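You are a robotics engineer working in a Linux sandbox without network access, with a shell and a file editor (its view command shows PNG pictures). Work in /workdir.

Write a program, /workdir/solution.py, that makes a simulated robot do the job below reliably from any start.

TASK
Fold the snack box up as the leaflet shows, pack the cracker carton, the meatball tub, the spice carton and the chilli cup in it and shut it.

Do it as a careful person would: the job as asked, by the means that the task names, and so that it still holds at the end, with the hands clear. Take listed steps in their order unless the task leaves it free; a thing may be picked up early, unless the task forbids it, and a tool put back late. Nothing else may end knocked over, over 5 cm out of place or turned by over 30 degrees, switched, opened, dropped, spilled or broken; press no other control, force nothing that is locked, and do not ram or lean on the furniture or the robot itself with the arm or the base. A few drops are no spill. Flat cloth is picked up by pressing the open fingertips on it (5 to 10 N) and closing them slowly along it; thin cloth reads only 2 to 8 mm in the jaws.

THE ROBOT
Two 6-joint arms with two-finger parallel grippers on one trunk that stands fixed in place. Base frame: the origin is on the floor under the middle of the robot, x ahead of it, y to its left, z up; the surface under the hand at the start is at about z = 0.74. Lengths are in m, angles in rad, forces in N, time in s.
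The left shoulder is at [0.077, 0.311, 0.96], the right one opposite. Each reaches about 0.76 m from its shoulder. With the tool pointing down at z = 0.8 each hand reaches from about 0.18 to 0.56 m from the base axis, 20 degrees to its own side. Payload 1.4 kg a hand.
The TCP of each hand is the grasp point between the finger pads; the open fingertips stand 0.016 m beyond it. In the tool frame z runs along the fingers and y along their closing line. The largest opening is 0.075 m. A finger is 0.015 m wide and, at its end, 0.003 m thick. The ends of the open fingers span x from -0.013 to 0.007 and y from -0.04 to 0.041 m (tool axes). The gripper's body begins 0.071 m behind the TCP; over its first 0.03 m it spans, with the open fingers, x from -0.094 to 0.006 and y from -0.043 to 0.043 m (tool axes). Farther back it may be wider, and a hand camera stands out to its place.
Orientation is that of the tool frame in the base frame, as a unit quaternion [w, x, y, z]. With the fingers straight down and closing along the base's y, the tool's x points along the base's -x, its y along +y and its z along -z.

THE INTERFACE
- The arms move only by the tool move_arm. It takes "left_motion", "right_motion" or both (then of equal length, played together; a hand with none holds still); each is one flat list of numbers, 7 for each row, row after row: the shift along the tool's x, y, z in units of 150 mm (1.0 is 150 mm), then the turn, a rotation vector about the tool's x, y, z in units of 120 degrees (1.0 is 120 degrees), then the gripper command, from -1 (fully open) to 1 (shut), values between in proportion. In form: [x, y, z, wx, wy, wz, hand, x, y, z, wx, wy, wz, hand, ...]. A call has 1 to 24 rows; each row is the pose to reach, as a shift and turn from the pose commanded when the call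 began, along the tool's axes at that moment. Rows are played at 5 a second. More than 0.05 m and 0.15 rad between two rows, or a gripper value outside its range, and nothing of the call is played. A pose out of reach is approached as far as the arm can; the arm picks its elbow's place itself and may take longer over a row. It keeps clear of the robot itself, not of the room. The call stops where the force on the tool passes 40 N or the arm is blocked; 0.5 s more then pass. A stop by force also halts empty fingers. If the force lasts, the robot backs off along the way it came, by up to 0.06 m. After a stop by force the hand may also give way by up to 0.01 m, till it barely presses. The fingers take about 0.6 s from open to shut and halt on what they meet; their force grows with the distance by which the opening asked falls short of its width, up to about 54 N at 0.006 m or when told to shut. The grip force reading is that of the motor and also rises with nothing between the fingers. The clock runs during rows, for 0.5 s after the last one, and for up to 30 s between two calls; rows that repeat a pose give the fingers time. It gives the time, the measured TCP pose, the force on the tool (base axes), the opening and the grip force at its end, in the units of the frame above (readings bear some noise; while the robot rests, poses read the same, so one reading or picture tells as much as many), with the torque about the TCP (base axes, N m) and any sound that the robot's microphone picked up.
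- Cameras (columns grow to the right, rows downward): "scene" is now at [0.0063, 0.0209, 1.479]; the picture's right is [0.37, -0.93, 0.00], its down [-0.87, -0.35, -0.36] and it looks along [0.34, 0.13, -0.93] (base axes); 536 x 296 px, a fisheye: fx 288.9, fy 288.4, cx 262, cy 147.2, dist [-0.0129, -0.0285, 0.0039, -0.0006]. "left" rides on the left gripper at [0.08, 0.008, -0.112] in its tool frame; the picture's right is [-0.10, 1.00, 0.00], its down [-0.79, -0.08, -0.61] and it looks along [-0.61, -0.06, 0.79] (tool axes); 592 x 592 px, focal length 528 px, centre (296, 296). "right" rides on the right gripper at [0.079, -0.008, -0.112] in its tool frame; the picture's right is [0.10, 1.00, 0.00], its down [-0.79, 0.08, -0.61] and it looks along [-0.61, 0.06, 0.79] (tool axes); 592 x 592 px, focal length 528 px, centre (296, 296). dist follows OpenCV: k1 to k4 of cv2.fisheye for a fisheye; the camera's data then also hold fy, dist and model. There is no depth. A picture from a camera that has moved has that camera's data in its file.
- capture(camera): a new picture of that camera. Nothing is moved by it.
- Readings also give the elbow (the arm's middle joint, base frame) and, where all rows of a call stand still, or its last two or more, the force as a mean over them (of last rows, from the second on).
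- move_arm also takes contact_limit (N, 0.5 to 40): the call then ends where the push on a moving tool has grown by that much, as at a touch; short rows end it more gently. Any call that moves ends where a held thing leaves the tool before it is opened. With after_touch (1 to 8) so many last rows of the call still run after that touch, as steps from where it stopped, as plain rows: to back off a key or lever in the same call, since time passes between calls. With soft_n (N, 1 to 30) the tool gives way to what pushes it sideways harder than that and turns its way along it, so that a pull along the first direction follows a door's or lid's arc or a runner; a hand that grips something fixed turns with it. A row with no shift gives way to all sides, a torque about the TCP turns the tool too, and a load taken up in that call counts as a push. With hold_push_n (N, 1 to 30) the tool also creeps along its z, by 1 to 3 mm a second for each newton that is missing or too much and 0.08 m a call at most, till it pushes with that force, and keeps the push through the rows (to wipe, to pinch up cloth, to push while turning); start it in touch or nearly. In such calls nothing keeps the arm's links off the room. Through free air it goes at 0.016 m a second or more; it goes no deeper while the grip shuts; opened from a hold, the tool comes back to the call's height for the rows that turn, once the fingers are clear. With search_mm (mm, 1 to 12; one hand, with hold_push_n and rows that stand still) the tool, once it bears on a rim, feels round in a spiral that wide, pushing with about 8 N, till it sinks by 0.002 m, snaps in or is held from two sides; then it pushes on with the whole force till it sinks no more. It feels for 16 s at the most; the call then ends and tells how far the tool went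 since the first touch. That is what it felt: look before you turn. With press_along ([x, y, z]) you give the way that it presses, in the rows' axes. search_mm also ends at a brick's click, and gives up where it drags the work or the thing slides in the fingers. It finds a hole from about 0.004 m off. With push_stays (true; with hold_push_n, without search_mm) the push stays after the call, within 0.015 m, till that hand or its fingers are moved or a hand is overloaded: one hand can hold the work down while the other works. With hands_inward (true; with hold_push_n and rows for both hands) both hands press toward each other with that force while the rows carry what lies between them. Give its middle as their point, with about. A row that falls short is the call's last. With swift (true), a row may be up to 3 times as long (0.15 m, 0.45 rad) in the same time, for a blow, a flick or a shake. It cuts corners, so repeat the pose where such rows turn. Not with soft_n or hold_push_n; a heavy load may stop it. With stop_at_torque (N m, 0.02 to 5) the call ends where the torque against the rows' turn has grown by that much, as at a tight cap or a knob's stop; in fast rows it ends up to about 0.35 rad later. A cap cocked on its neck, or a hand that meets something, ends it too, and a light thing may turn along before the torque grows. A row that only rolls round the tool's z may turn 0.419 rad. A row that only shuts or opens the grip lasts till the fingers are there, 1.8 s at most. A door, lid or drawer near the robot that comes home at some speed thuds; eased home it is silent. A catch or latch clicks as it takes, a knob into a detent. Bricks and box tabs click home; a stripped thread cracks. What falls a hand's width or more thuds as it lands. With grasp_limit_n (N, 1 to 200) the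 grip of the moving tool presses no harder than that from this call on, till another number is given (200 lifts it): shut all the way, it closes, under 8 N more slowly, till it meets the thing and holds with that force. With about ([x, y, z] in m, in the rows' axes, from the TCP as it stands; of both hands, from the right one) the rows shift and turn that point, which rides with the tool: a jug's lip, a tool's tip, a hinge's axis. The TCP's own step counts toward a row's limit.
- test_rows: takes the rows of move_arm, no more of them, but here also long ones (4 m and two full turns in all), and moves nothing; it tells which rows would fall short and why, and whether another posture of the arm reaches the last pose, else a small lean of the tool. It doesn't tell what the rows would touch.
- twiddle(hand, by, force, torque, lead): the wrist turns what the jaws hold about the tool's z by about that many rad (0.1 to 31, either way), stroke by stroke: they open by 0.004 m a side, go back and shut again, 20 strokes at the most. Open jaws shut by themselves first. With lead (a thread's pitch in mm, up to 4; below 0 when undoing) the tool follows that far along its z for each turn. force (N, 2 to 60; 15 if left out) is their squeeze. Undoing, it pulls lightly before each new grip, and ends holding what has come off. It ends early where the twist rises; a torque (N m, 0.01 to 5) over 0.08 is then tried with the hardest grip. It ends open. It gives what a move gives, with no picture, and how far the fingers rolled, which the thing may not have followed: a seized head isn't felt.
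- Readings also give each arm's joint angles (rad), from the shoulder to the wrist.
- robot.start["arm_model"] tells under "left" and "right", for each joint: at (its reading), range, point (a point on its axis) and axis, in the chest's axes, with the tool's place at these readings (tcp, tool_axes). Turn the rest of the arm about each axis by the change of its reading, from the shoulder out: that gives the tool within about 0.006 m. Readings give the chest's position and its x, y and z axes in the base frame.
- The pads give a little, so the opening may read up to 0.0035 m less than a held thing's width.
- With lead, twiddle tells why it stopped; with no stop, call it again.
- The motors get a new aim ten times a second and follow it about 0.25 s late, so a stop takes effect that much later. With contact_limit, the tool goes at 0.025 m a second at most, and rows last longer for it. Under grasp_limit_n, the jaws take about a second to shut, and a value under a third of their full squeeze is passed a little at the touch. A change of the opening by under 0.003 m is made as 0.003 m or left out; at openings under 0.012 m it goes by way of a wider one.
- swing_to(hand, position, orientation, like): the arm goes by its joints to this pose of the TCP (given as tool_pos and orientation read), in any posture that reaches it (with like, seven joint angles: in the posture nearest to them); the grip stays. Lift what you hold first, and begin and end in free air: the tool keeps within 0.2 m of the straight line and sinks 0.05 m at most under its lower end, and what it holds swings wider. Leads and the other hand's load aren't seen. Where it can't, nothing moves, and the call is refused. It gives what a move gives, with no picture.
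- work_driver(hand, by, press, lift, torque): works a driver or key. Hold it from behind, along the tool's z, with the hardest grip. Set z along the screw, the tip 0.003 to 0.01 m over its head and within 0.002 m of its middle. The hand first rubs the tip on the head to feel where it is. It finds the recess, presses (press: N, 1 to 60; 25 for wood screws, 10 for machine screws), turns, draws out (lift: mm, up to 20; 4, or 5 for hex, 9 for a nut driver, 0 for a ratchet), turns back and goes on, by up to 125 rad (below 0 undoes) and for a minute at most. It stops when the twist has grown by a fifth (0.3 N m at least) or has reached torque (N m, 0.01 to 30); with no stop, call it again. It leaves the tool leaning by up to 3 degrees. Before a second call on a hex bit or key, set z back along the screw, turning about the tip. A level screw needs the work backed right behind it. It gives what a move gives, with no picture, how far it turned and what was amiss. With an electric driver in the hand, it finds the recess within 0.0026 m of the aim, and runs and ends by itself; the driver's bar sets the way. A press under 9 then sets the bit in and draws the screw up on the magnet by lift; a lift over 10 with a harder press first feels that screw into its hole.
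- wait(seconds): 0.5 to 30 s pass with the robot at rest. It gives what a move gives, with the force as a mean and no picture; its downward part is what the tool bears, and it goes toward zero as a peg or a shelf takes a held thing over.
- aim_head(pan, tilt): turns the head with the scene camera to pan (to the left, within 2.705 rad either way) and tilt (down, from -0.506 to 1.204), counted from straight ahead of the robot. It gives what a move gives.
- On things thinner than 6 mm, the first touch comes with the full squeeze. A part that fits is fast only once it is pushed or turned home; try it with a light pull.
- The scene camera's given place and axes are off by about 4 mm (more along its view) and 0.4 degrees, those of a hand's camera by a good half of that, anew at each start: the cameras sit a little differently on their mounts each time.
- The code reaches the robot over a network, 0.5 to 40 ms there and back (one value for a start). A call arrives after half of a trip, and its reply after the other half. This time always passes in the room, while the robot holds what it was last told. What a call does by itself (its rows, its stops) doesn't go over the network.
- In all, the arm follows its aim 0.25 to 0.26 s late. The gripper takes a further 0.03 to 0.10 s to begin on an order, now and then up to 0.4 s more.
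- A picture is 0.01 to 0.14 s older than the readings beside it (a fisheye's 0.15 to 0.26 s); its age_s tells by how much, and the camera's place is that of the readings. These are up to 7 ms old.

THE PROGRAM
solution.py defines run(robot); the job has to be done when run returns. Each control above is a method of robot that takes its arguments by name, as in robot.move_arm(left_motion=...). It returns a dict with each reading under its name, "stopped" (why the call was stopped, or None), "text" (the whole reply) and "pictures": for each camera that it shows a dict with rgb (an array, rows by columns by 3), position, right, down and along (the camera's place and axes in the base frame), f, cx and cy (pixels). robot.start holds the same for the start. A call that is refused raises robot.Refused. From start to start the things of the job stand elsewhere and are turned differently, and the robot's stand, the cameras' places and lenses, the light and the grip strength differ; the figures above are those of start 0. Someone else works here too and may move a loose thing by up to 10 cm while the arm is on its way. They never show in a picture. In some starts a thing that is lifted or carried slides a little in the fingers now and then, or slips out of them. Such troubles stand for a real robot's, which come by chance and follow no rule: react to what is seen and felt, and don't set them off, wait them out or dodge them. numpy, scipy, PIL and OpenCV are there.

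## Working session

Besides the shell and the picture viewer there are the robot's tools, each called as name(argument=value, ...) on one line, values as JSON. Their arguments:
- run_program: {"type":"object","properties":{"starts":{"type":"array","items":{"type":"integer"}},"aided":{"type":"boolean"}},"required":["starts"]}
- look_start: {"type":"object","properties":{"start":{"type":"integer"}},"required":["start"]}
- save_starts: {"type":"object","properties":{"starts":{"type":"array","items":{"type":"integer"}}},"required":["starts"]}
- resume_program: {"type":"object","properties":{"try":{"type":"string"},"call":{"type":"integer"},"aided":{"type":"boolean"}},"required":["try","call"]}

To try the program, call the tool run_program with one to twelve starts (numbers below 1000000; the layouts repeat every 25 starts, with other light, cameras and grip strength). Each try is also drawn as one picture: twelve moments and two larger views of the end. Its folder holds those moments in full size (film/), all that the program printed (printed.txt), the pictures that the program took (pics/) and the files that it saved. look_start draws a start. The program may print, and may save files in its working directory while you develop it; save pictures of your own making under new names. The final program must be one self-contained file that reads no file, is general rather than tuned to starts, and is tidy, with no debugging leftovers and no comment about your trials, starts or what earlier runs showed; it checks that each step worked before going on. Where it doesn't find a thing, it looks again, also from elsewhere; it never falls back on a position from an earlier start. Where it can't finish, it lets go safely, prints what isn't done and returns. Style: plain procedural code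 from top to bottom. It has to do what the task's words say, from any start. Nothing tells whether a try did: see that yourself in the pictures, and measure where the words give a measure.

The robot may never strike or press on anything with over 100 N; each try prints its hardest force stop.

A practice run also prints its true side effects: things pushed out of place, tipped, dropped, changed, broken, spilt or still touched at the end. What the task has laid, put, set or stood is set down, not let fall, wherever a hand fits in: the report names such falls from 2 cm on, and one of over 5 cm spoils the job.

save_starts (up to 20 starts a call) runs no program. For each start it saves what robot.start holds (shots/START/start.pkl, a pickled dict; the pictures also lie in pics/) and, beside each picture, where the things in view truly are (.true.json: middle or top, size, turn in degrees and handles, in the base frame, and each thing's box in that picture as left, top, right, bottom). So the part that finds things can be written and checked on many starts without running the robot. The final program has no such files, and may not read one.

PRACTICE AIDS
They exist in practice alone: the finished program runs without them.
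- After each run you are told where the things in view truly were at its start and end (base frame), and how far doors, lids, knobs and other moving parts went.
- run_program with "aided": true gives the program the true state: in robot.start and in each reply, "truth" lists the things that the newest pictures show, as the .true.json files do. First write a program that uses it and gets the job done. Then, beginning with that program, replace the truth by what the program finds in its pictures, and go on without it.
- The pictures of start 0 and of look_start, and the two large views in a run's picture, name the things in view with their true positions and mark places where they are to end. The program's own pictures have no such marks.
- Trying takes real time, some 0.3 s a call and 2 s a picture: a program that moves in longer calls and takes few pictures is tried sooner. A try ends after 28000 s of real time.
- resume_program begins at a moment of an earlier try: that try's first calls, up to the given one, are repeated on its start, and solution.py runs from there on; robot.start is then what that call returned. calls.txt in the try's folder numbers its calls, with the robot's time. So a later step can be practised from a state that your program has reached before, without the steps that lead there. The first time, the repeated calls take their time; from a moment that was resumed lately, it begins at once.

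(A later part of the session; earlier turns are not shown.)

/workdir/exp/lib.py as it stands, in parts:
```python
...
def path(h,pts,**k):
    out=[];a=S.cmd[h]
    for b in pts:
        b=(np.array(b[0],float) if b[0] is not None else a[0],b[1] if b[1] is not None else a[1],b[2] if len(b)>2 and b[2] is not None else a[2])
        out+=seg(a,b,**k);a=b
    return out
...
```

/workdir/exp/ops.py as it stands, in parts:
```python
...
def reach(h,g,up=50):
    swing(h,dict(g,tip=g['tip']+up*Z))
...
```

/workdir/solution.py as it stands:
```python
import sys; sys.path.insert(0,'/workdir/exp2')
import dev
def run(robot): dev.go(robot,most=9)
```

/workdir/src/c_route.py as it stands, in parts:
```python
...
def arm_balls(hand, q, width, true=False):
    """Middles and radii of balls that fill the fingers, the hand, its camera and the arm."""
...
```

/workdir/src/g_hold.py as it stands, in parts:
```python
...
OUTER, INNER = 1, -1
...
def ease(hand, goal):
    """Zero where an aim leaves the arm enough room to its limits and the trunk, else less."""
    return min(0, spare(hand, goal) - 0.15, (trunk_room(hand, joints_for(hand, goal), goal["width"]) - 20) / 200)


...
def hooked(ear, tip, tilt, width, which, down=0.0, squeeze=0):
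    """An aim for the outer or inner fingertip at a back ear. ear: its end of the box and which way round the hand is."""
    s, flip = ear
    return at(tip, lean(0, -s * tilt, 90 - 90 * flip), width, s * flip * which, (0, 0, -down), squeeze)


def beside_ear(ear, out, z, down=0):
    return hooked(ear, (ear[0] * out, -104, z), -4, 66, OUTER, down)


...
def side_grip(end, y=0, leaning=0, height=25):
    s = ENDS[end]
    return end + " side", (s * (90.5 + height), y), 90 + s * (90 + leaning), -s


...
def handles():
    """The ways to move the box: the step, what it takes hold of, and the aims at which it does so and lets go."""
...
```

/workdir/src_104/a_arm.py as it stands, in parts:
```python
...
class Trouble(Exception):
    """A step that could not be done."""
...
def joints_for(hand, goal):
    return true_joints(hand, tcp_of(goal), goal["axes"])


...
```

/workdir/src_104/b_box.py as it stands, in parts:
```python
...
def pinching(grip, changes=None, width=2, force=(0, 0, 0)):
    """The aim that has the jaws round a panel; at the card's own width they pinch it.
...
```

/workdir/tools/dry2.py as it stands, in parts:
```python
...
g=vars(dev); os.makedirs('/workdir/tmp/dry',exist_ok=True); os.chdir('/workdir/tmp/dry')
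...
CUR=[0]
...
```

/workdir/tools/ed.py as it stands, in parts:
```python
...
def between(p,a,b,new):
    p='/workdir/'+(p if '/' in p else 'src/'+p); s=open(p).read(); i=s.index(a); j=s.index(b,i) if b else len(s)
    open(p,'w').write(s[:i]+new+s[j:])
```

```bash
cd /workdir && cat src/a_arm.py && cat exp2/dev.py
```

```text
"""Fold the snack box as its leaflet shows, pack the four goods in it and shut it.

Lengths are in mm, angles in degrees (joint angles in rad), forces in N.
The box frame has its origin under the middle of the box's base, y toward the front wall and z up.
"""
import re

import cv2
import numpy as np
from scipy.ndimage import binary_fill_holes
from scipy.spatial import KDTree
from scipy.spatial.transform import Rotation

HANDS = ("left", "right")
OTHER = {"left": "right", "right": "left"}
S = {}  # the robot, its last readings and all that has been measured so far


class Trouble(Exception):
    """A step that could not be done."""


# ------------------------------------------------------------------ frames

X, Y, Z = np.eye(3)


def vec(*values):
    return np.array(values, float)


def unit(v):
    return v / np.maximum(np.linalg.norm(v, axis=-1, keepdims=True), 1e-9)


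def spin(rotvec):
    return cv2.Rodrigues(np.array(rotvec, float))[0]


def unspin(matrix):
    return Rotation.from_matrix(matrix).as_rotvec()


def rot(axis, degrees):
    return spin(np.radians(degrees) * np.asarray(axis, float))


def heading(degrees):
    return vec(np.cos(np.radians(degrees)), np.sin(np.radians(degrees)), 0)


def bearing(v):
    return np.degrees(np.arctan2(v[1], v[0]))


def wrap(degrees, period=360):
    return (degrees + period / 2) % period - period / 2


# ------------------------------------------------------------------ arm model

SIDE = {"left": 1, "right": -1}
JOINT_LOW = vec(-2.57, -1.52, 0.35, -1.52, 0.05, -2.04)
JOINT_HIGH = vec(3.0, 2.04, 3.04, 1.52, 3.09, 2.04)
JOINT_POINTS = vec([60, 0, -40.9], [80, 0, 0], [80, 0, 264], [325, 0, 324], [399, 0, 324], [434.4, 0, 324])
LINK_MASS = vec(0, 1.47, 0.98, 0.47, 0.40, 0.6)
LINK_MIDDLE = vec([60, 0, 0], [80, 0, 130], [200, 0, 320], [380, 0, 375], [400, 0, 324], [480, 0, 315])
STIFFNESS = vec(80, 80, 80, 10, 10, 10)  # N m per rad
USUAL_LAG = np.radians([0.2, 0.65, 0.45, 0.45, 0.45, 0.4])  # by which friction holds a joint back
MOST_SHIFT = 84  # with its command much farther off than this, the arm counts as blocked
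DOWN = np.diag([-1.0, 1, -1])
FINGER_END = 16  # beyond the TCP
OPEN = 75


def shoulder(hand):
    return vec(60, 300 * SIDE[hand], 960)


def links(hand, q):
    """Joint points, joint axes, link frames, TCP and tool axes at these joint angles."""
    s = SIDE[hand]
    turn, shift = np.eye(3), vec(0, 300 * s, 960)
    points, axes, frames = [], [], []
    for point, axis, angle in zip(JOINT_POINTS, (-s * Z, Y, Y, Y, s * Z, -s * X), q - vec(0, 0, 1, 0, 1, 0) * np.pi / 2):
        points.append(turn @ point + shift)
        axes.append(turn @ axis)
        turn = turn @ spin(axis * angle)
        shift = points[-1] - turn @ point
        frames.append((turn, shift))
    return np.array(points), np.array(axes), frames, turn @ vec(565.4, 0, 280) + shift, turn @ rot(Y, 90)


def joints_at(hand, tcp, axes):
    """Joint angles for a tool pose; the elbow comes out straight where the pose is too far away."""
    s = SIDE[hand]
    wrist = tcp - axes @ vec(44, 0, 166.4) - shoulder(hand)
    yaw = np.arctan2(wrist[1], wrist[0])
    local = spin(-yaw * Z) @ axes
    sway = np.arcsin(np.clip(local[1, 2], -1, 1))
    pitch = (np.arctan2(-local[2, 2], local[0, 2]) + np.pi / 2) % (2 * np.pi) - np.pi / 2
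    out, up = np.hypot(*wrist[:2]) - 20 - 74 * np.cos(pitch), wrist[2] + 74 * np.sin(pitch)
    far, upper, fore = np.hypot(out, up), 264, np.hypot(245, 60)
    elbow = np.pi - np.arccos(np.clip((upper**2 + fore**2 - far**2) / (2 * upper * fore), -1, 1)) + np.arctan2(60, 245)
    lift = np.arctan2(out, up) - np.arccos(np.clip((upper**2 + far**2 - fore**2) / (2 * upper * far), -1, 1))
    rest = (spin(pitch * Y) @ spin(sway * Z)).T @ local
    roll = np.arctan2(rest[2, 1], rest[1, 1])
    return vec(-s * yaw, lift, elbow, pitch - lift - elbow + np.pi / 2, np.pi / 2 + s * sway, -s * roll)


def weight_torques(hand, q):
    points, axes, frames, _, _ = links(hand, q)
    middles = np.array([turn @ middle + shift for (turn, shift), middle in zip(frames, LINK_MIDDLE)])
    return vec(*[axes[j] @ np.cross(LINK_MASS[j:] @ (middles[j:] - points[j]), -0.00981 * Z) for j in range(6)])


def true_pose(hand, q, errors=None):
    """Where the tool truly is. errors: joint offsets, joint flex, the base's shift and turn."""
    e = S["errors"][hand] if errors is None else errors
    tcp, axes = links(hand, q + e[0:6] + e[6:12] * weight_torques(hand, q))[3:]
    tilt = spin(e[15:18])
    return shoulder(hand) + tilt @ (tcp - shoulder(hand)) + e[12:15], tilt @ axes


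def true_joints(hand, tcp, axes):
    """The joint readings at which the tool truly has this pose."""
    e = S["errors"][hand]
    back = spin(-e[15:18])
    q = joints_at(hand, shoulder(hand) + back @ (tcp - e[12:15] - shoulder(hand)), back @ axes) - e[0:6]
    return q - e[6:12] * weight_torques(hand, q)


# ------------------------------------------------------------------ moving
#
# An aim tells where a fingertip is to be: the middle between the fingertips (finger 0), or the
# inner edge of the one on the tool's +y or -y side (finger 1 or -1), and with what force it pushes.
# The jaws are told to shut by squeeze beyond the width that they are expected to have.


def aim(tip, axes, width=0, finger=0, force=(0, 0, 0), squeeze=0):
    return {"tip": vec(*tip), "axes": axes, "width": width, "finger": finger, "force": vec(*force), "squeeze": squeeze}


def tip_offset(width, finger):
    return vec(0, finger * width / 2, FINGER_END)


def tcp_of(goal):
    return goal["tip"] - goal["axes"] @ tip_offset(goal["width"], goal["finger"])


def joints_for(hand, goal):
    return true_joints(hand, tcp_of(goal), goal["axes"])


def spare(hand, goal):
    """How far (rad) the arm stays from its limits at this aim."""
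    q = joints_for(hand, goal)
    return min((q - JOINT_LOW).min(), (JOINT_HIGH - q).min(), (q[2] - JOINT_LOW[2]) / 2)


def read_pose(hand):
    w, *xyz = S["reply"][hand + "_orientation"]
    return 1000 * vec(*S["reply"][hand + "_tool_pos"]), Rotation.from_quat([*xyz, w]).as_matrix()


def read_joints(hand):
    return joints_at(hand, *read_pose(hand))


def read_width(hand):
    return 1000 * S["reply"][hand + "_gripper_width"]


def read_tip(hand, finger=0):
    tcp, axes = true_pose(hand, read_joints(hand))
    return tcp + axes @ tip_offset(read_width(hand), finger)


def leverage(hand, q, width, finger):
    """Joint torques per newton at the fingertip."""
    points, axes, _, tcp, tool = links(hand, q)
    return np.cross(axes, tcp + tool @ tip_offset(width, finger) - points) / 1000


def read_push(hand, finger=0):
    """The force that the fingertip exerts, from how far the soft joints trail their command."""
    q, trust = read_joints(hand), vec(1, 0.7, 1, 8, 8, 8)
    torques = STIFFNESS * (joints_at(hand, *S["sent"][hand]) - S["sense"][hand] * S["lag"][hand] - q)
    return np.linalg.lstsq(leverage(hand, q, read_width(hand), finger) * trust[:, None], torques * trust, rcond=None)[0]


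def call(name, **arguments):
    try:
        reply = getattr(S["robot"], name)(**arguments)
    except S["robot"].Refused as refusal:
        raise Trouble(name + " was refused: " + str(refusal)) from refusal
    if "left_tool_pos" in reply:
        S["reply"] = reply
        S["clicks"] += "".join(re.findall(r"heard:.*", reply["text"])).count("click")
    return reply


def adopt(hand, width):
    """Make the pose at which the arm stands its command."""
    S["sent"][hand], S["sense"][hand] = read_pose(hand), np.zeros(6)
    tcp, axes = true_pose(hand, read_joints(hand))
    S["aim"][hand] = aim(tcp + FINGER_END * axes[:, 2], axes, width)
    try:
        call("swing_to", hand=hand, position=S["reply"][hand + "_tool_pos"], orientation=S["reply"][hand + "_orientation"])
    except Trouble:
        pass


def steps(start, goals, step, turn):
    """The aims from start through the goals, at most step and turn apart."""
    way = []
    for goal in goals:
        first = tcp_of(start) + start["axes"] @ tip_offset(start["width"], goal["finger"])
        about = unspin(start["axes"].T @ goal["axes"])
        far = max(np.linalg.norm(goal["tip"] - first), np.linalg.norm(tcp_of(goal) - tcp_of(start)))
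        pushed = np.linalg.norm(goal["force"] - start["force"])
        count = int(np.ceil(max(far / step, np.degrees(np.linalg.norm(about)) / turn, pushed / 5, 0.01) - 1e-3))
        for t in np.arange(1, count + 1) / count:
            way.append(aim(first + t * (goal["tip"] - first), start["axes"] @ spin(t * about),
                           start["width"] + t * (goal["width"] - start["width"]), goal["finger"],
                           start["force"] + t * (goal["force"] - start["force"]), goal["squeeze"]))
        start = goal
    return way


def nearest_joints(hand, goal):
    """Joint angles for an aim; where the wrist is at its end, the fingertip keeps its place and the tool its lean less."""
    q = joints_for(hand, goal)
    while ((q < JOINT_LOW) | (q > JOINT_HIGH))[3:].any():
        q[3:] += np.clip(np.clip(q, JOINT_LOW + 1e-3, JOINT_HIGH - 1e-3) - q, -0.03, 0.03)[3:]
        tcp, axes = true_pose(hand, q)
        miss = goal["tip"] - tcp - axes @ tip_offset(goal["width"], goal["finger"])
        q[:3] += np.linalg.lstsq(1000 * leverage(hand, q, goal["width"], goal["finger"])[:3].T, miss, rcond=0.1)[0]
    return q


def commands(hand, way):
    """Tool poses to command along the way, led on by what friction and the wanted force take from the joints."""
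    poses, before = [], read_joints(hand)
    most = MOST_SHIFT - np.clip(np.linalg.norm(true_pose(hand, before)[0] - tcp_of(S["aim"][hand])) - 5, 0, 30)
    for goal in way:
        q = nearest_joints(hand, goal)
        S["sense"][hand] = np.clip(S["sense"][hand] + (q - before) / vec(1, 1, 1, 2, 2, 2) / 0.0006, -1, 1)
        load = leverage(hand, q, goal["width"], goal["finger"]) @ goal["force"] / STIFFNESS
        load /= max(1, np.linalg.norm(links(hand, q + load)[3] - links(hand, q)[3]) / most)
        while abs(load).max() > 0.005 and trunk_room(hand, q + load, goal["width"]) < 12:
            load *= 0.9
        poses.append(links(hand, np.clip(q + S["sense"][hand] * S["lag"][hand] + load, JOINT_LOW, JOINT_HIGH))[3:])
        before = q
    return poses


def play(ways, persist=3, **options):
    """Take one or both hands along ways of equal length; up to persist times they go on after a slip in the jaws."""
    poses = {hand: [S["sent"][hand]] + commands(hand, way) for hand, way in ways.items()}
    rows, places = [], []
    for i in range(len(next(iter(ways.values())))):
        legs = {hand: (p[i + 1][0] - p[i][0], unspin(p[i][1].T @ p[i + 1][1])) for hand, p in poses.items()}
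        count = 1 + int(max(max(np.linalg.norm(shift) / 48, np.linalg.norm(about) / 0.145) for shift, about in legs.values()))
        for t in np.arange(1, count + 1) / count:
            places.append(i)
            rows.append({hand: (poses[hand][i][0] + t * shift, poses[hand][i][1] @ spin(t * about), ways[hand][i])
                         for hand, (shift, about) in legs.items()})
    for first in range(0, len(rows), 24):
        motions = {hand + "_motion": [] for hand in ways}
        for row in rows[first:first + 24]:
            for hand, (tcp, axes, goal) in row.items():
                origin, frame = S["sent"][hand]
                grip = np.clip(1 - 2 * (goal["width"] - goal["squeeze"]) / OPEN, -1, 1)
                motions[hand + "_motion"] += vec(*((tcp - origin) @ frame / 150), *np.degrees(unspin(frame.T @ axes)) / 120, grip).tolist()
        reply = call("move_arm", **motions, **options)
        stopped = reply["stopped"] or ("out of reach" if "out of reach" in reply["text"] else None)
        if stopped:
            where = re.search(r"stopped in row (\d+)", reply["text"])
            last = first + (int(where[1]) if where else len(rows[first:first + 24])) - 1
            recover({hand: goal for hand, (_, _, goal) in rows[min(last, len(rows) - 1)].items()})
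            if persist and "left the tool" in reply["text"]:
                return play({hand: way[places[min(last, len(rows) - 1)]:] for hand, way in ways.items()}, persist - 1, **options)
            raise Trouble("the " + " or ".join(ways) + " arm stopped: " + stopped)
        for hand, (tcp, axes, goal) in row.items():
            S["sent"][hand], S["aim"][hand] = (tcp, axes), goal


def recover(reached):
    """A stop takes the load off both hands; the one that had no part in it bears on again."""
    bearing_on = {hand: [goal] for hand, goal in S["aim"].items() if hand not in reached and goal["force"].any()}
    for hand in HANDS:
        goal = reached.get(hand, S["aim"][hand])
        adopt(hand, goal["width"] - goal["squeeze"])
    if bearing_on:
        play(bearing_on)


def move(hand, goals, step=25, turn=5.5, rest=0, **options):
    way = steps(S["aim"][hand], goals, step, turn)
    play({hand: way + way[-1:] * rest}, **options)


def set_jaws(hand, width):
    move(hand, [dict(S["aim"][hand], width=width, squeeze=0)], rest=2)


def backed(goal, by, **changes):
    """The aim drawn back along the fingers."""
    return dict(goal, tip=goal["tip"] - by * goal["axes"][:, 2], **changes)


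def across(v, goal):
    """What is left of v beside the direction in which the aim pushes."""
    return v - unit(goal["force"]) * (v @ unit(goal["force"]))


def work(ways, firm=6, close=2):
    """Take the soft arms along their ways against what they meet, step by step.

    Each hand pushes as its aim says and, across that, with up to firm more to keep to its way.
    """
    for left in range(len(next(iter(ways.values()))), 0, -1):
        goals = {hand: way[-left] for hand, way in ways.items()}
        for _ in range(4):
            extra = {hand: across(read_push(hand, goal["finger"]), goal) for hand, goal in goals.items()}
            play({hand: [dict(goal, force=goal["force"] + unit(extra[hand]) * min(firm, np.linalg.norm(extra[hand])))]
                  for hand, goal in goals.items()})
            miss = max(np.linalg.norm(across(read_tip(hand, goal["finger"]) - goal["tip"], goal)) for hand, goal in goals.items())
            if miss < (close if left == 1 else 6):
                break
        S["aim"].update(goals)
        if miss > 14:
            raise Trouble("something is in the " + " or ".join(ways) + " hand's way")


def braced(hand, way):
    """Ways for both hands; the other one stays where it holds the box and takes up half of this one's level push."""
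    holding = S["aim"][OTHER[hand]]
    own = holding.get("own force", holding["force"])
    return {hand: way, OTHER[hand]: [{**holding, "own force": own, "force": own - goal["force"] * [0.5, 0.5, 0]} for goal in way]}


def shove(hand, goals, most, close=4):
    """Push along each aim's force, harder and harder till the fingertip gets there."""
    need = np.linalg.norm(goals[0]["force"])
    for goal in goals:
        along = unit(goal["force"])
        for _ in range(4):
            play(braced(hand, [dict(goal, force=need * along)]))
            miss = (goal["tip"] - read_tip(hand, goal["finger"])) @ along
            need = np.clip(need + 0.2 * miss, 0.01, most)
            if miss < close:
                break
        if miss > 14:
            raise Trouble("what the " + hand + " hand pushes does not give way")


def lean(toward, by, roll=0):
    """Tool axes with the gripper's body leant toward a bearing; at roll 0 the +y finger is on that side."""
    return rot(Z, toward) @ rot(Y, by) @ rot(Z, roll - 90) @ DOWN


def begin(robot):
    S.update(robot=robot, reply=robot.start, sent={}, aim={}, mount={}, lens={}, things={}, goods={}, calibrated=False, clicks=0, seated=False)
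    S["errors"] = {"left": USUAL_ERRORS.copy(), "right": USUAL_ERRORS.copy(), "scene": np.zeros(24)}
    for hand in HANDS:
        (place, axes), (tcp, tool) = picture_pose(robot.start["pictures"][hand]), read_pose(hand)
        S["mount"][hand] = (place - tcp) @ tool, tool.T @ axes
        S["lens"][hand] = {key: robot.start["pictures"][hand][key] for key in ("f", "cx", "cy")}
    S["lag"] = {hand: USUAL_LAG.copy() for hand in HANDS}
    S["sense"] = {hand: np.zeros(6) for hand in HANDS}
    for hand in HANDS:
        adopt(hand, OPEN)
"""dev harness: loads src/*.py into one namespace, logs calls with the truth, saves state after every look"""
import sys,glob,pickle,copy,traceback,time,os
for _f in sorted(glob.glob('/workdir/src/*.py')): exec(compile(open(_f).read(),_f,'exec'),globals())
np.set_printoptions(precision=1,suppress=True,linewidth=200)
D={}
NM={'Sf':'far side','Sn':'near side','Eff':'far front ear','Efn':'near front ear','FW':'front wall','WT':'wall top','IW':'inner wall','Ebf':'far back ear','Ebn':'near back ear','BW':'back wall','L':'lid','Wf':'far wing','Wn':'near wing','LF':'flap'}
AB={v:k for k,v in NM.items()}
SH={'right side':'Sn','left side':'Sf','right front ear':'Efn','left front ear':'Eff','right back ear':'Ebn','left back ear':'Ebf','front wall':'FW','wall top':'WT','inner wall':'IW','back wall':'BW','lid':'L','lid flap':'LF','right lid wing':'Wn','left lid wing':'Wf'}
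def true_angles(T=None): T=T or D['truth']; return {NM[v]:T['snack box '+k]['now'] for k,v in SH.items() if 'snack box '+k in T}
def true_box(T=None): b=(T or D['truth'])['snack box']; return vec(b['centre'][0]*1000,b['centre'][1]*1000,wrap(b['yaw']-180))
def where():
    return '>'.join(f'{f.name}:{f.lineno}' for f in traceback.extract_stack() if '/src/' in f.filename and f.name not in('move','play','run','attempt','fold','fold_up','call','get_ready'))
def state(T=None):
    T=T or D['truth']
    if 'snack box' not in T: return ''
    A=true_angles(T); return ' '.join(f'{k}={A[v]:.0f}' for k,v in NM.items() if abs(A.get(v,0))>0.6)+' box %.0f %.0f y%.0f'%tuple(true_box(T))+' z%.0f t%s'%(T['snack box']['centre'][2]*1000-741,T['snack box']['tilt'])
_call=call
def call(name,**a):
    r=_call(name,**a); D['n']+=1
    for t in r.get('truth',[]): D['truth'][t['name']]=t
    e={k:v for k,v in r.items() if k not in('pictures','arm_model','truth','text')}; e.update(n=D['n'],name=name,truth=dict(D['truth']),where=where(),sent0=dict(S.get('sent',{})),args=a)
    if name=='move_arm':
        try: e['hands']={h:(to_box(read_tip(h)),to_box(read_tip(h,1)),to_box(read_tip(h,-1)),read_width(h),r[h+'_grasp_force']) for h in HANDS}; e['moved']=[h for h in HANDS if h+'_motion' in a]
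        except KeyError: pass
    if name=='capture': D['last']=r['pictures'][a['camera']]
    D['log'].append(e)
    if name in('move_arm','swing_to','wait'):
        for l in r['text'].split('\n'):
            if l and not l.startswith(('left_','right_','chest','head','time_s','left joints','right joints','truth','stops so far')): print('\n  >>',D['n'],e['where'],l[:110])
    return r
_play=play
def play(ways,*a,**k):
    _play(ways,*a,**k)
    if D['log']: D['log'][-1]['push']={h:(read_push(h,S['aim'][h]['finger'])@rot(Z,S['box'][2]),to_box(S['aim'][h]['tip']),S['aim'][h]['finger']) for h in HANDS}
def plain(): return copy.deepcopy({k:v for k,v in S.items() if k not in('robot','reply')})
def mark(tag=''):
    D['marks'][D['n']]=(plain(),{k:v for k,v in S['reply'].items() if k not in('pictures','text','truth')},dict(D['truth']),D['fold'])
def pack_view(v): return dict(camera=v['camera'],picture=dict(v['lens'],rgb=cv2.imencode('.png',v['lens']['rgb'])[1]),clear=np.packbits(v['clear']))
_fit=fit_box
def fit_box(views,doubtful):
    s=plain(); ok=_fit(views,doubtful)
    if not os.environ.get('DRY'): pickle.dump((s,[pack_view(v) for v in views],doubtful,dict(D['truth'])),open('fit%03d.pkl'%D['n'],'wb'))
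    if not ok: print('  fit not borne out',len(views),support(views),[(AB[n],support(views,rims_of(family(n)))) for n in doubtful])
    return ok
_look=look
def look(doubtful=(),before=None):
    t=time.time()
    try: _look(doubtful,before)
    except Trouble as e:
        if not D['truth'] or not D['cheat']: raise
        print('  LOOK FAILED',e)
    if D['truth']:
        A=true_angles(); err={AB[n]:round(S['angles'][n]-A[n]) for n in A if abs(S['angles'][n]-A[n])>3}
        off=S['box']-true_box()-(S.get('gauge',0))
        print(D['n'],'t=%.0f'%S['reply']['time_s'],state(),'| off',off,err or '','%.0fs'%(time.time()-t))
        if D['cheat'] and S['calibrated']:
            S['angles'].update({n:A[n] for n in A if abs(S['angles'][n]-A[n])>6})
            if (abs(off)>[8,8,3]).any(): print('  CHEAT pose'); S['box']=true_box()+S.get('gauge',0)
    else: print(D['n'],'t=%.0f'%S['reply']['time_s'],' '.join(f"{k}={S['angles'][v]:.0f}" for k,v in NM.items() if abs(S['angles'][v])>2),'box',S['box'])
    mark()
_cal=calibrate
def calibrate(h,c):
    t=time.time(); v=_cal(h,c); e=S['errors'][h]
    if D['truth']: S['gauge']=S['box']-true_box()
    print(D['n'],'cal',h,len(v),support(v),'joints',np.degrees(e[:6]),'base',e[12:15],'lag',np.degrees(S['lag'][h]).round(2),'nudge %.2f'%np.std([x['nudge'][:3] for x in v]),'%.0fs'%(time.time()-t))
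_survey=survey
def survey():
    _survey(); L=S['things']['leaflet']; print(D['n'],'survey edge',S['edge'],'board low %.0f'%S['board'][:,1].min(),'leaflet',L[0,:2],L[-41,:2],'box',S['box'],state()); mark()
_attempt=attempt
def attempt(panels,step,*a):
    key=(step.__name__,str(a)); D['tries'][key]=D['tries'].get(key,0)+1
    if step.__name__ not in('shift_box',) and D['tries'][key]>D['most']: raise Trouble('dev: too many tries of %s'%(key,))
    print('#',D['n'],step.__name__,*[np.round(x) if isinstance(x,np.ndarray) else x for x in a],end=' '); return _attempt(panels,step,*a)
_fold=fold
def fold(panel,*a):
    D['fold']+=1
    if D['stop'] and D['stop']==a[2].__name__: raise Trouble('dev stop')
    if S['angles']['inner wall']<90 or 'front' not in panel: _fold(panel,*a)
def good_truth(name): t=D['truth'].get(name); return vec(1000*t['centre'][0],1000*t['centre'][1],t['yaw']),round(t['foot_top_z'][0]*1000-740),t['tilt']
_sight=sight
def sight(view,name,near,reach,*a):
    p=_sight(view,name,near,reach,*a); s=match_good(view,name,p,3,floor_at(p),[p[2]])[1] if p is not None else match_good(view,name,near,reach,floor_at(near),range(0,360,10))[1]
    o=''
    if name in D['truth']:
        t,z,tilt=good_truth(name); o='z%d t%s '%(z,tilt)
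        if p is not None: e=p-t-S.get('gauge',0); e[2]=wrap(e[2])*(not is_round(name)); o+='err %s'%e
    print(D['n'],'sight',name[:3],'%.2f'%s,o,'' if p is None or floor_at(p)!=CARD else 'in box %s'%to_box(vec(*p[:2],0))[:2]); return p
_pack=pack
def pack(name):
    _pack(name); mark(); print(D['n'],'t=%.0f'%S['reply']['time_s'],'packed',name)
def go(robot,at=None,cheat=True,stop=None,body=None,most=2):
    if not os.environ.get('DRY'): sys.stdout=open('log.txt','w',buffering=1)
    D.update(n=0,log=[],truth={},marks={},fold=0,first=0,cheat=cheat,stop=stop,tries={},most=most); t=time.time(); g=globals()
    for x in robot.start.get('truth',[]): D['truth'][x['name']]=x
    if at:
        D['marks']={k:v for k,v in pickle.load(open(glob.glob(f'/workdir/runs/{at[0]}*')[0]+'/marks.pkl','rb')).items() if k<=at[1]}
        s,r,D['truth'],D['first']=copy.deepcopy(D['marks'][at[1]]); D['n']=at[1]
        g['begin']=lambda robot:(S.update(goods={}),S.update(s),S.update(robot=robot,reply=robot.start if 'left_tool_pos' in robot.start else r))
        if D['first']: g['get_ready']=lambda:None
    try:
        if body: begin(robot); body()
        else: run(robot)
    except Exception as e: print('FAIL',e,'' if isinstance(e,Trouble) else traceback.format_exc()[-900:])
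    finally:
        print('END',D['n'],'t=%.0f'%S['reply']['time_s'],'real %.0fs'%(time.time()-t),state())
        pickle.dump(D['marks'],open('marks.pkl','wb')); pickle.dump(D['log'],open('log.pkl','wb'))
_bip=box_in_place
def box_in_place():
    log=[]; g=globals(); sup=g['support']
    def spy(*a): r=sup(*a); log.append(r); return r
    g['support']=spy
    try: ok=_bip()
    finally: g['support']=sup
    off=(S['box']-true_box()-S.get('gauge',0)) if D['truth'] else 0
    D['log'][-1]['bip']=(ok,log,off)
    if not ok: print('  bip',log,off,end=' ')
    return ok
_lcg=lid_covers_goods
def lid_covers_goods():
    view=snap('scene'); v=sample(np.float32(card_mask(view)), project(view, from_box(np.moveaxis(np.mgrid[-75:76:5, -65:66:5, 53:54], 0, -1)[:, :, 0]))).mean()
    print(D['n'],'cover %.3f'%v); return _lcg()
```

```bash
cd /workdir && cat tools/ed.py && cat > tmp/e1.py <<'EOF'
import sys; sys.path.insert(0,'/workdir/tools')
from ed import *
between('g_hold.py','def handles():',None,'''def handles():
    """The ways to move the box: the step, what it takes hold of, the aims at which it does so and lets go, and its drawback."""
    for end, s in ENDS.items():
        side = S["angles"][end + " side"]
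        if side > 60:
            for leaning in (0, 30, -30):
                grip = side_grip(end, 10, leaning, 30)
                yield carry, grip, pinching(grip, width=30), pinching(grip, width=22), abs(leaning) / 3000
        elif side < 30 and S["angles"][end + " back ear"] < 10:
            for ear in ((s, 1), (s, -1)):
                yield slide, ear, beside_ear(ear, 145, 0), hooked(ear, (95 * s, -104, 3), 6, 43, INNER), 0.02


def shift_box(place):
    """Move the box to this place by what is the easiest to reach."""
    first, options, things = S["box"], [], KDTree(np.vstack(list(S["things"].values())))

    def comfort(goal):
        middles, radii = arm_balls("right", joints_for("right", goal), goal["width"], true=True)
        return min(ease("right", goal), ((things.query(middles)[0] - radii).min() - 15) / 150)

    S["box"] = place
    leaving = [comfort(goal) for _, _, _, goal, _ in handles()]
    S["box"] = first
    for (step, handle, goal, _, drawback), later in zip(handles(), leaving):
        on_table = 0 if step is carry else (goal["tip"][0] - S["edge"] - 15) / 100
        options.append((min(comfort(goal), later, on_table) - drawback, step, handle))
    if not options:
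        raise Trouble("there is nothing to move the box by")
    _, step, handle = max(options, key=lambda option: option[0])
    step(handle, place)
''')
EOF
sed -n 1,30p tools/ed.py >/dev/null
```

```text
def sub(p,*pairs):
    p='/workdir/'+(p if '/' in p else 'src/'+p); s=open(p).read()
    for a,b in pairs:
        assert s.count(a)==1,(p,a,s.count(a)); s=s.replace(a,b)
    open(p,'w').write(s)
def between(p,a,b,new):
    p='/workdir/'+(p if '/' in p else 'src/'+p); s=open(p).read(); i=s.index(a); j=s.index(b,i) if b else len(s)
    open(p,'w').write(s[:i]+new+s[j:])
```

```bash
cd /workdir && python3 tmp/e1.py && cat > tmp/p1.py <<'EOF'
_c,_s=carry,slide
def carry(grip,place): print(CUR[0],'carry',grip[0],grip[2],S['box'].round(),place.round()); _c(grip,place)
def slide(ear,place): print(CUR[0],'slide',ear,S['box'].round(),place.round()); _s(ear,place)
g.update(carry=carry,slide=slide)
EOF
(python3 tools/dry2.py "[0,1,3,4,9,11]" /workdir/tmp/p1.py > tmp/d1.txt 2>&1 &); python3 tools/dry2.py "[5,15,18,21,23,10]" /workdir/tmp/p1.py > tmp/d2.txt 2>&1; sleep 10; cat tmp/d1.txt tmp/d2.txt
```

```text
0 slide (1, 1) [ 381. -231.  -24.] [ 399. -282.    0.]
0 carry far side 180 [ 399. -282.    0.] [ 372. -200.    0.]
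0 carry far side 150 [ 372. -200.    0.] [ 375. -200.  -18.]
0 carry far side 150 [ 375. -200.  -18.] [ 425. -190.   -3.]
0 carry far side 180 [ 425. -190.   -3.] [ 372. -160.    4.]
The box is folded, packed and shut.
1 slide (-1, 1) [ 393. -330.    6.] [ 393. -237.    0.]
1 carry near side 0 [ 393. -237.    0.] [ 368. -237.    0.]
1 carry far side 180 [ 368. -237.    0.] [ 366. -200.    0.]
1 carry far side 150 [ 366. -200.    0.] [ 371. -200.  -18.]
1 carry far side 150 [ 371. -200.  -18.] [ 421. -190.   -3.]
1 carry far side 180 [ 421. -190.   -3.] [ 368. -160.    4.]
The box is folded, packed and shut.
3 slide (1, -1) [ 348. -162.    3.] [ 393. -235.    0.]
3 carry near side 0 [ 393. -235.    0.] [ 373. -235.    0.]
3 carry far side 180 [ 373. -235.    0.] [ 370. -200.    0.]
3 carry far side 150 [ 370. -200.    0.] [ 374. -200.  -18.]
3 carry far side 150 [ 374. -200.  -18.] [ 421. -190.   -3.]
3 carry far side 180 [ 421. -190.   -3.] [ 372. -160.    4.]
The box is folded, packed and shut.
4 slide (1, 1) [ 396. -192.    0.] [ 393. -239.    0.]
4 carry near side 0 [ 393. -239.    0.] [ 368. -239.    0.]
4 carry far side 180 [ 368. -239.    0.] [ 366. -200.    0.]
4 carry far side 150 [ 366. -200.    0.] [ 371. -200.  -18.]
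4 carry far side 150 [ 371. -200.  -18.] [ 421. -190.   -3.]
4 carry far side 180 [ 421. -190.   -3.] [ 368. -160.    4.]
The box is folded, packed and shut.
9 slide (-1, 1) [ 333. -141.   15.] [ 393. -235.    0.]
9 carry near side 0 [ 393. -235.    0.] [ 368. -235.    0.]
9 carry far side 180 [ 368. -235.    0.] [ 363. -200.    0.]
9 carry far side 150 [ 363. -200.    0.] [ 371. -200.  -18.]
9 carry far side 180 [ 371. -200.  -18.] [ 421. -190.   -3.]
9 carry far side 180 [ 421. -190.   -3.] [ 368. -160.    4.]
The box is folded, packed and shut.
11 slide (1, 1) [ 405. -177.   -6.] [ 393. -235.    0.]
11 carry near side 0 [ 393. -235.    0.] [ 374. -235.    0.]
11 carry far side 180 [ 374. -235.    0.] [ 371. -200.    0.]
11 carry far side 150 [ 371. -200.    0.] [ 375. -200.  -18.]
11 carry far side 150 [ 375. -200.  -18.] [ 421. -190.   -3.]
11 carry far side 180 [ 421. -190.   -3.] [ 372. -160.    4.]
The box is folded, packed and shut.
shift_box:187>slide:126 | card to things | 0:13 1:2 4:13 9:1
fold_sides:102>turn_front_ear:104>press:31 | left things | 0:2 1:1
fold_sides:102>turn_front_ear:104>press:32 | left things | 0:2 1:1
fold_sides:102>turn_front_ear:105>crease:68>let_go:70 | left things | 0:2 1:1
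raise_back_wall:210>take:139>swing:110 | right limit j6 | 0:1 1:1 3:1 4:1 9:1 11:1
fold_sides:99>bring_to:50>shift_box:187>carry:153 | card to things | 9:1
5 slide (-1, -1) [ 534. -183.  -30.] [ 470. -235.    0.]
5 carry near side 0 [ 470. -235.    0.] [ 380. -235.    0.]
5 carry far side 180 [ 380. -235.    0.] [ 372. -200.    0.]
5 carry far side 150 [ 372. -200.    0.] [ 375. -200.  -18.]
5 carry far side 150 [ 375. -200.  -18.] [ 425. -190.   -3.]
5 carry far side 180 [ 425. -190.   -3.] [ 372. -160.    4.]
The box is folded, packed and shut.
15 slide (1, 1) [ 414. -318.  -24.] [ 399. -309.    0.]
15 carry far side 180 [ 399. -309.    0.] [ 372. -202.    0.]
15 carry far side 150 [ 372. -202.    0.] [ 375. -200.  -18.]
15 carry far side 150 [ 375. -200.  -18.] [ 425. -191.   -3.]
15 carry far side 180 [ 425. -191.   -3.] [ 372. -181.    4.]
The box is folded, packed and shut.
18 slide (-1, 1) [ 489. -231.  -12.] [ 463. -245.    0.]
18 carry near side 0 [ 463. -245.    0.] [ 380. -245.    0.]
18 carry far side 180 [ 380. -245.    0.] [ 372. -200.    0.]
18 carry far side 150 [ 372. -200.    0.] [ 375. -200.  -18.]
18 carry far side 150 [ 375. -200.  -18.] [ 425. -190.   -3.]
18 carry far side 180 [ 425. -190.   -3.] [ 372. -160.    4.]
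The box is folded, packed and shut.
21 slide (1, 1) [ 444. -219.  -12.] [ 482. -238.    0.]
21 carry near side 0 [ 482. -238.    0.] [ 380. -238.    0.]
21 carry far side 180 [ 380. -238.    0.] [ 372. -200.    0.]
21 carry far side 150 [ 372. -200.    0.] [ 375. -200.  -18.]
21 carry far side 150 [ 375. -200.  -18.] [ 425. -190.   -3.]
21 carry far side 180 [ 425. -190.   -3.] [ 372. -160.    4.]
The box is folded, packed and shut.
23 slide (1, 1) [ 417. -285.    0.] [ 425. -301.    0.]
23 carry near side 0 [ 425. -301.    0.] [ 380. -301.    0.]
23 carry far side 180 [ 380. -301.    0.] [ 372. -200.    0.]
23 carry far side 150 [ 372. -200.    0.] [ 375. -200.  -18.]
23 carry far side 150 [ 375. -200.  -18.] [ 425. -190.   -3.]
23 carry far side 180 [ 425. -190.   -3.] [ 372. -173.    4.]
The box is folded, packed and shut.
10 slide (1, 1) [ 429. -168.   -6.] [ 467. -235.    0.]
10 carry near side 0 [ 467. -235.    0.] [ 380. -235.    0.]
10 carry far side 180 [ 380. -235.    0.] [ 372. -200.    0.]
10 carry far side 150 [ 372. -200.    0.] [ 375. -200.  -18.]
10 carry far side 150 [ 375. -200.  -18.] [ 425. -190.   -3.]
10 carry far side 180 [ 425. -190.   -3.] [ 372. -160.    4.]
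The box is folded, packed and shut.
shift_box:187>slide:126 | card to things | 5:6
fold_sides:99>lift_side:11 | right limit j4 | 5:1 18:1 21:1 23:2 10:1
fold_sides:99>lift_side:13 | right limit j4 | 5:1 18:1 21:1 23:1 10:1
fold_sides:99>lift_side:14 | right limit j4 | 5:0 15:2 18:1 21:1 23:1 10:1
fold_sides:100>raise_side:45 | right limit j4 | 5:1 18:1 21:1 10:1
raise_back_wall:210>take:139>swing:110 | right limit j6 | 5:1 15:1 18:1 21:1 23:1 10:1
fold_sides:102>turn_front_ear:104>press:31 | left things | 15:-9 18:2 21:2 23:1
fold_sides:102>turn_front_ear:104>press:32 | left things | 15:-9 18:2 21:2 23:1
fold_sides:102>turn_front_ear:105>crease:68>let_go:70 | left things | 15:-9 18:2 21:2 23:1
fold_sides:102>turn_front_ear:105>crease:68>let_go:74 | left things | 15:-4
fold_sides:100>raise_side:36>swing:110 | right limit j4 | 23:1
```

```bash
cd /workdir && cp solution.py tmp/stub.py && cat tools/build.sh && tools/build.sh && wc -l solution.py && python3 -c "import solution; print('ok')" && cp solution.py tmp/sol_107.py
```

```text
#!/bin/bash
cat /workdir/src/*.py > /workdir/${1:-solution.py}; python3 -m pyflakes /workdir/${1:-solution.py} 2>/dev/null; python3 -m py_compile /workdir/${1:-solution.py}; wc -l /workdir/${1:-solution.py}
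2047 /workdir/solution.py
2047 solution.py
ok
```

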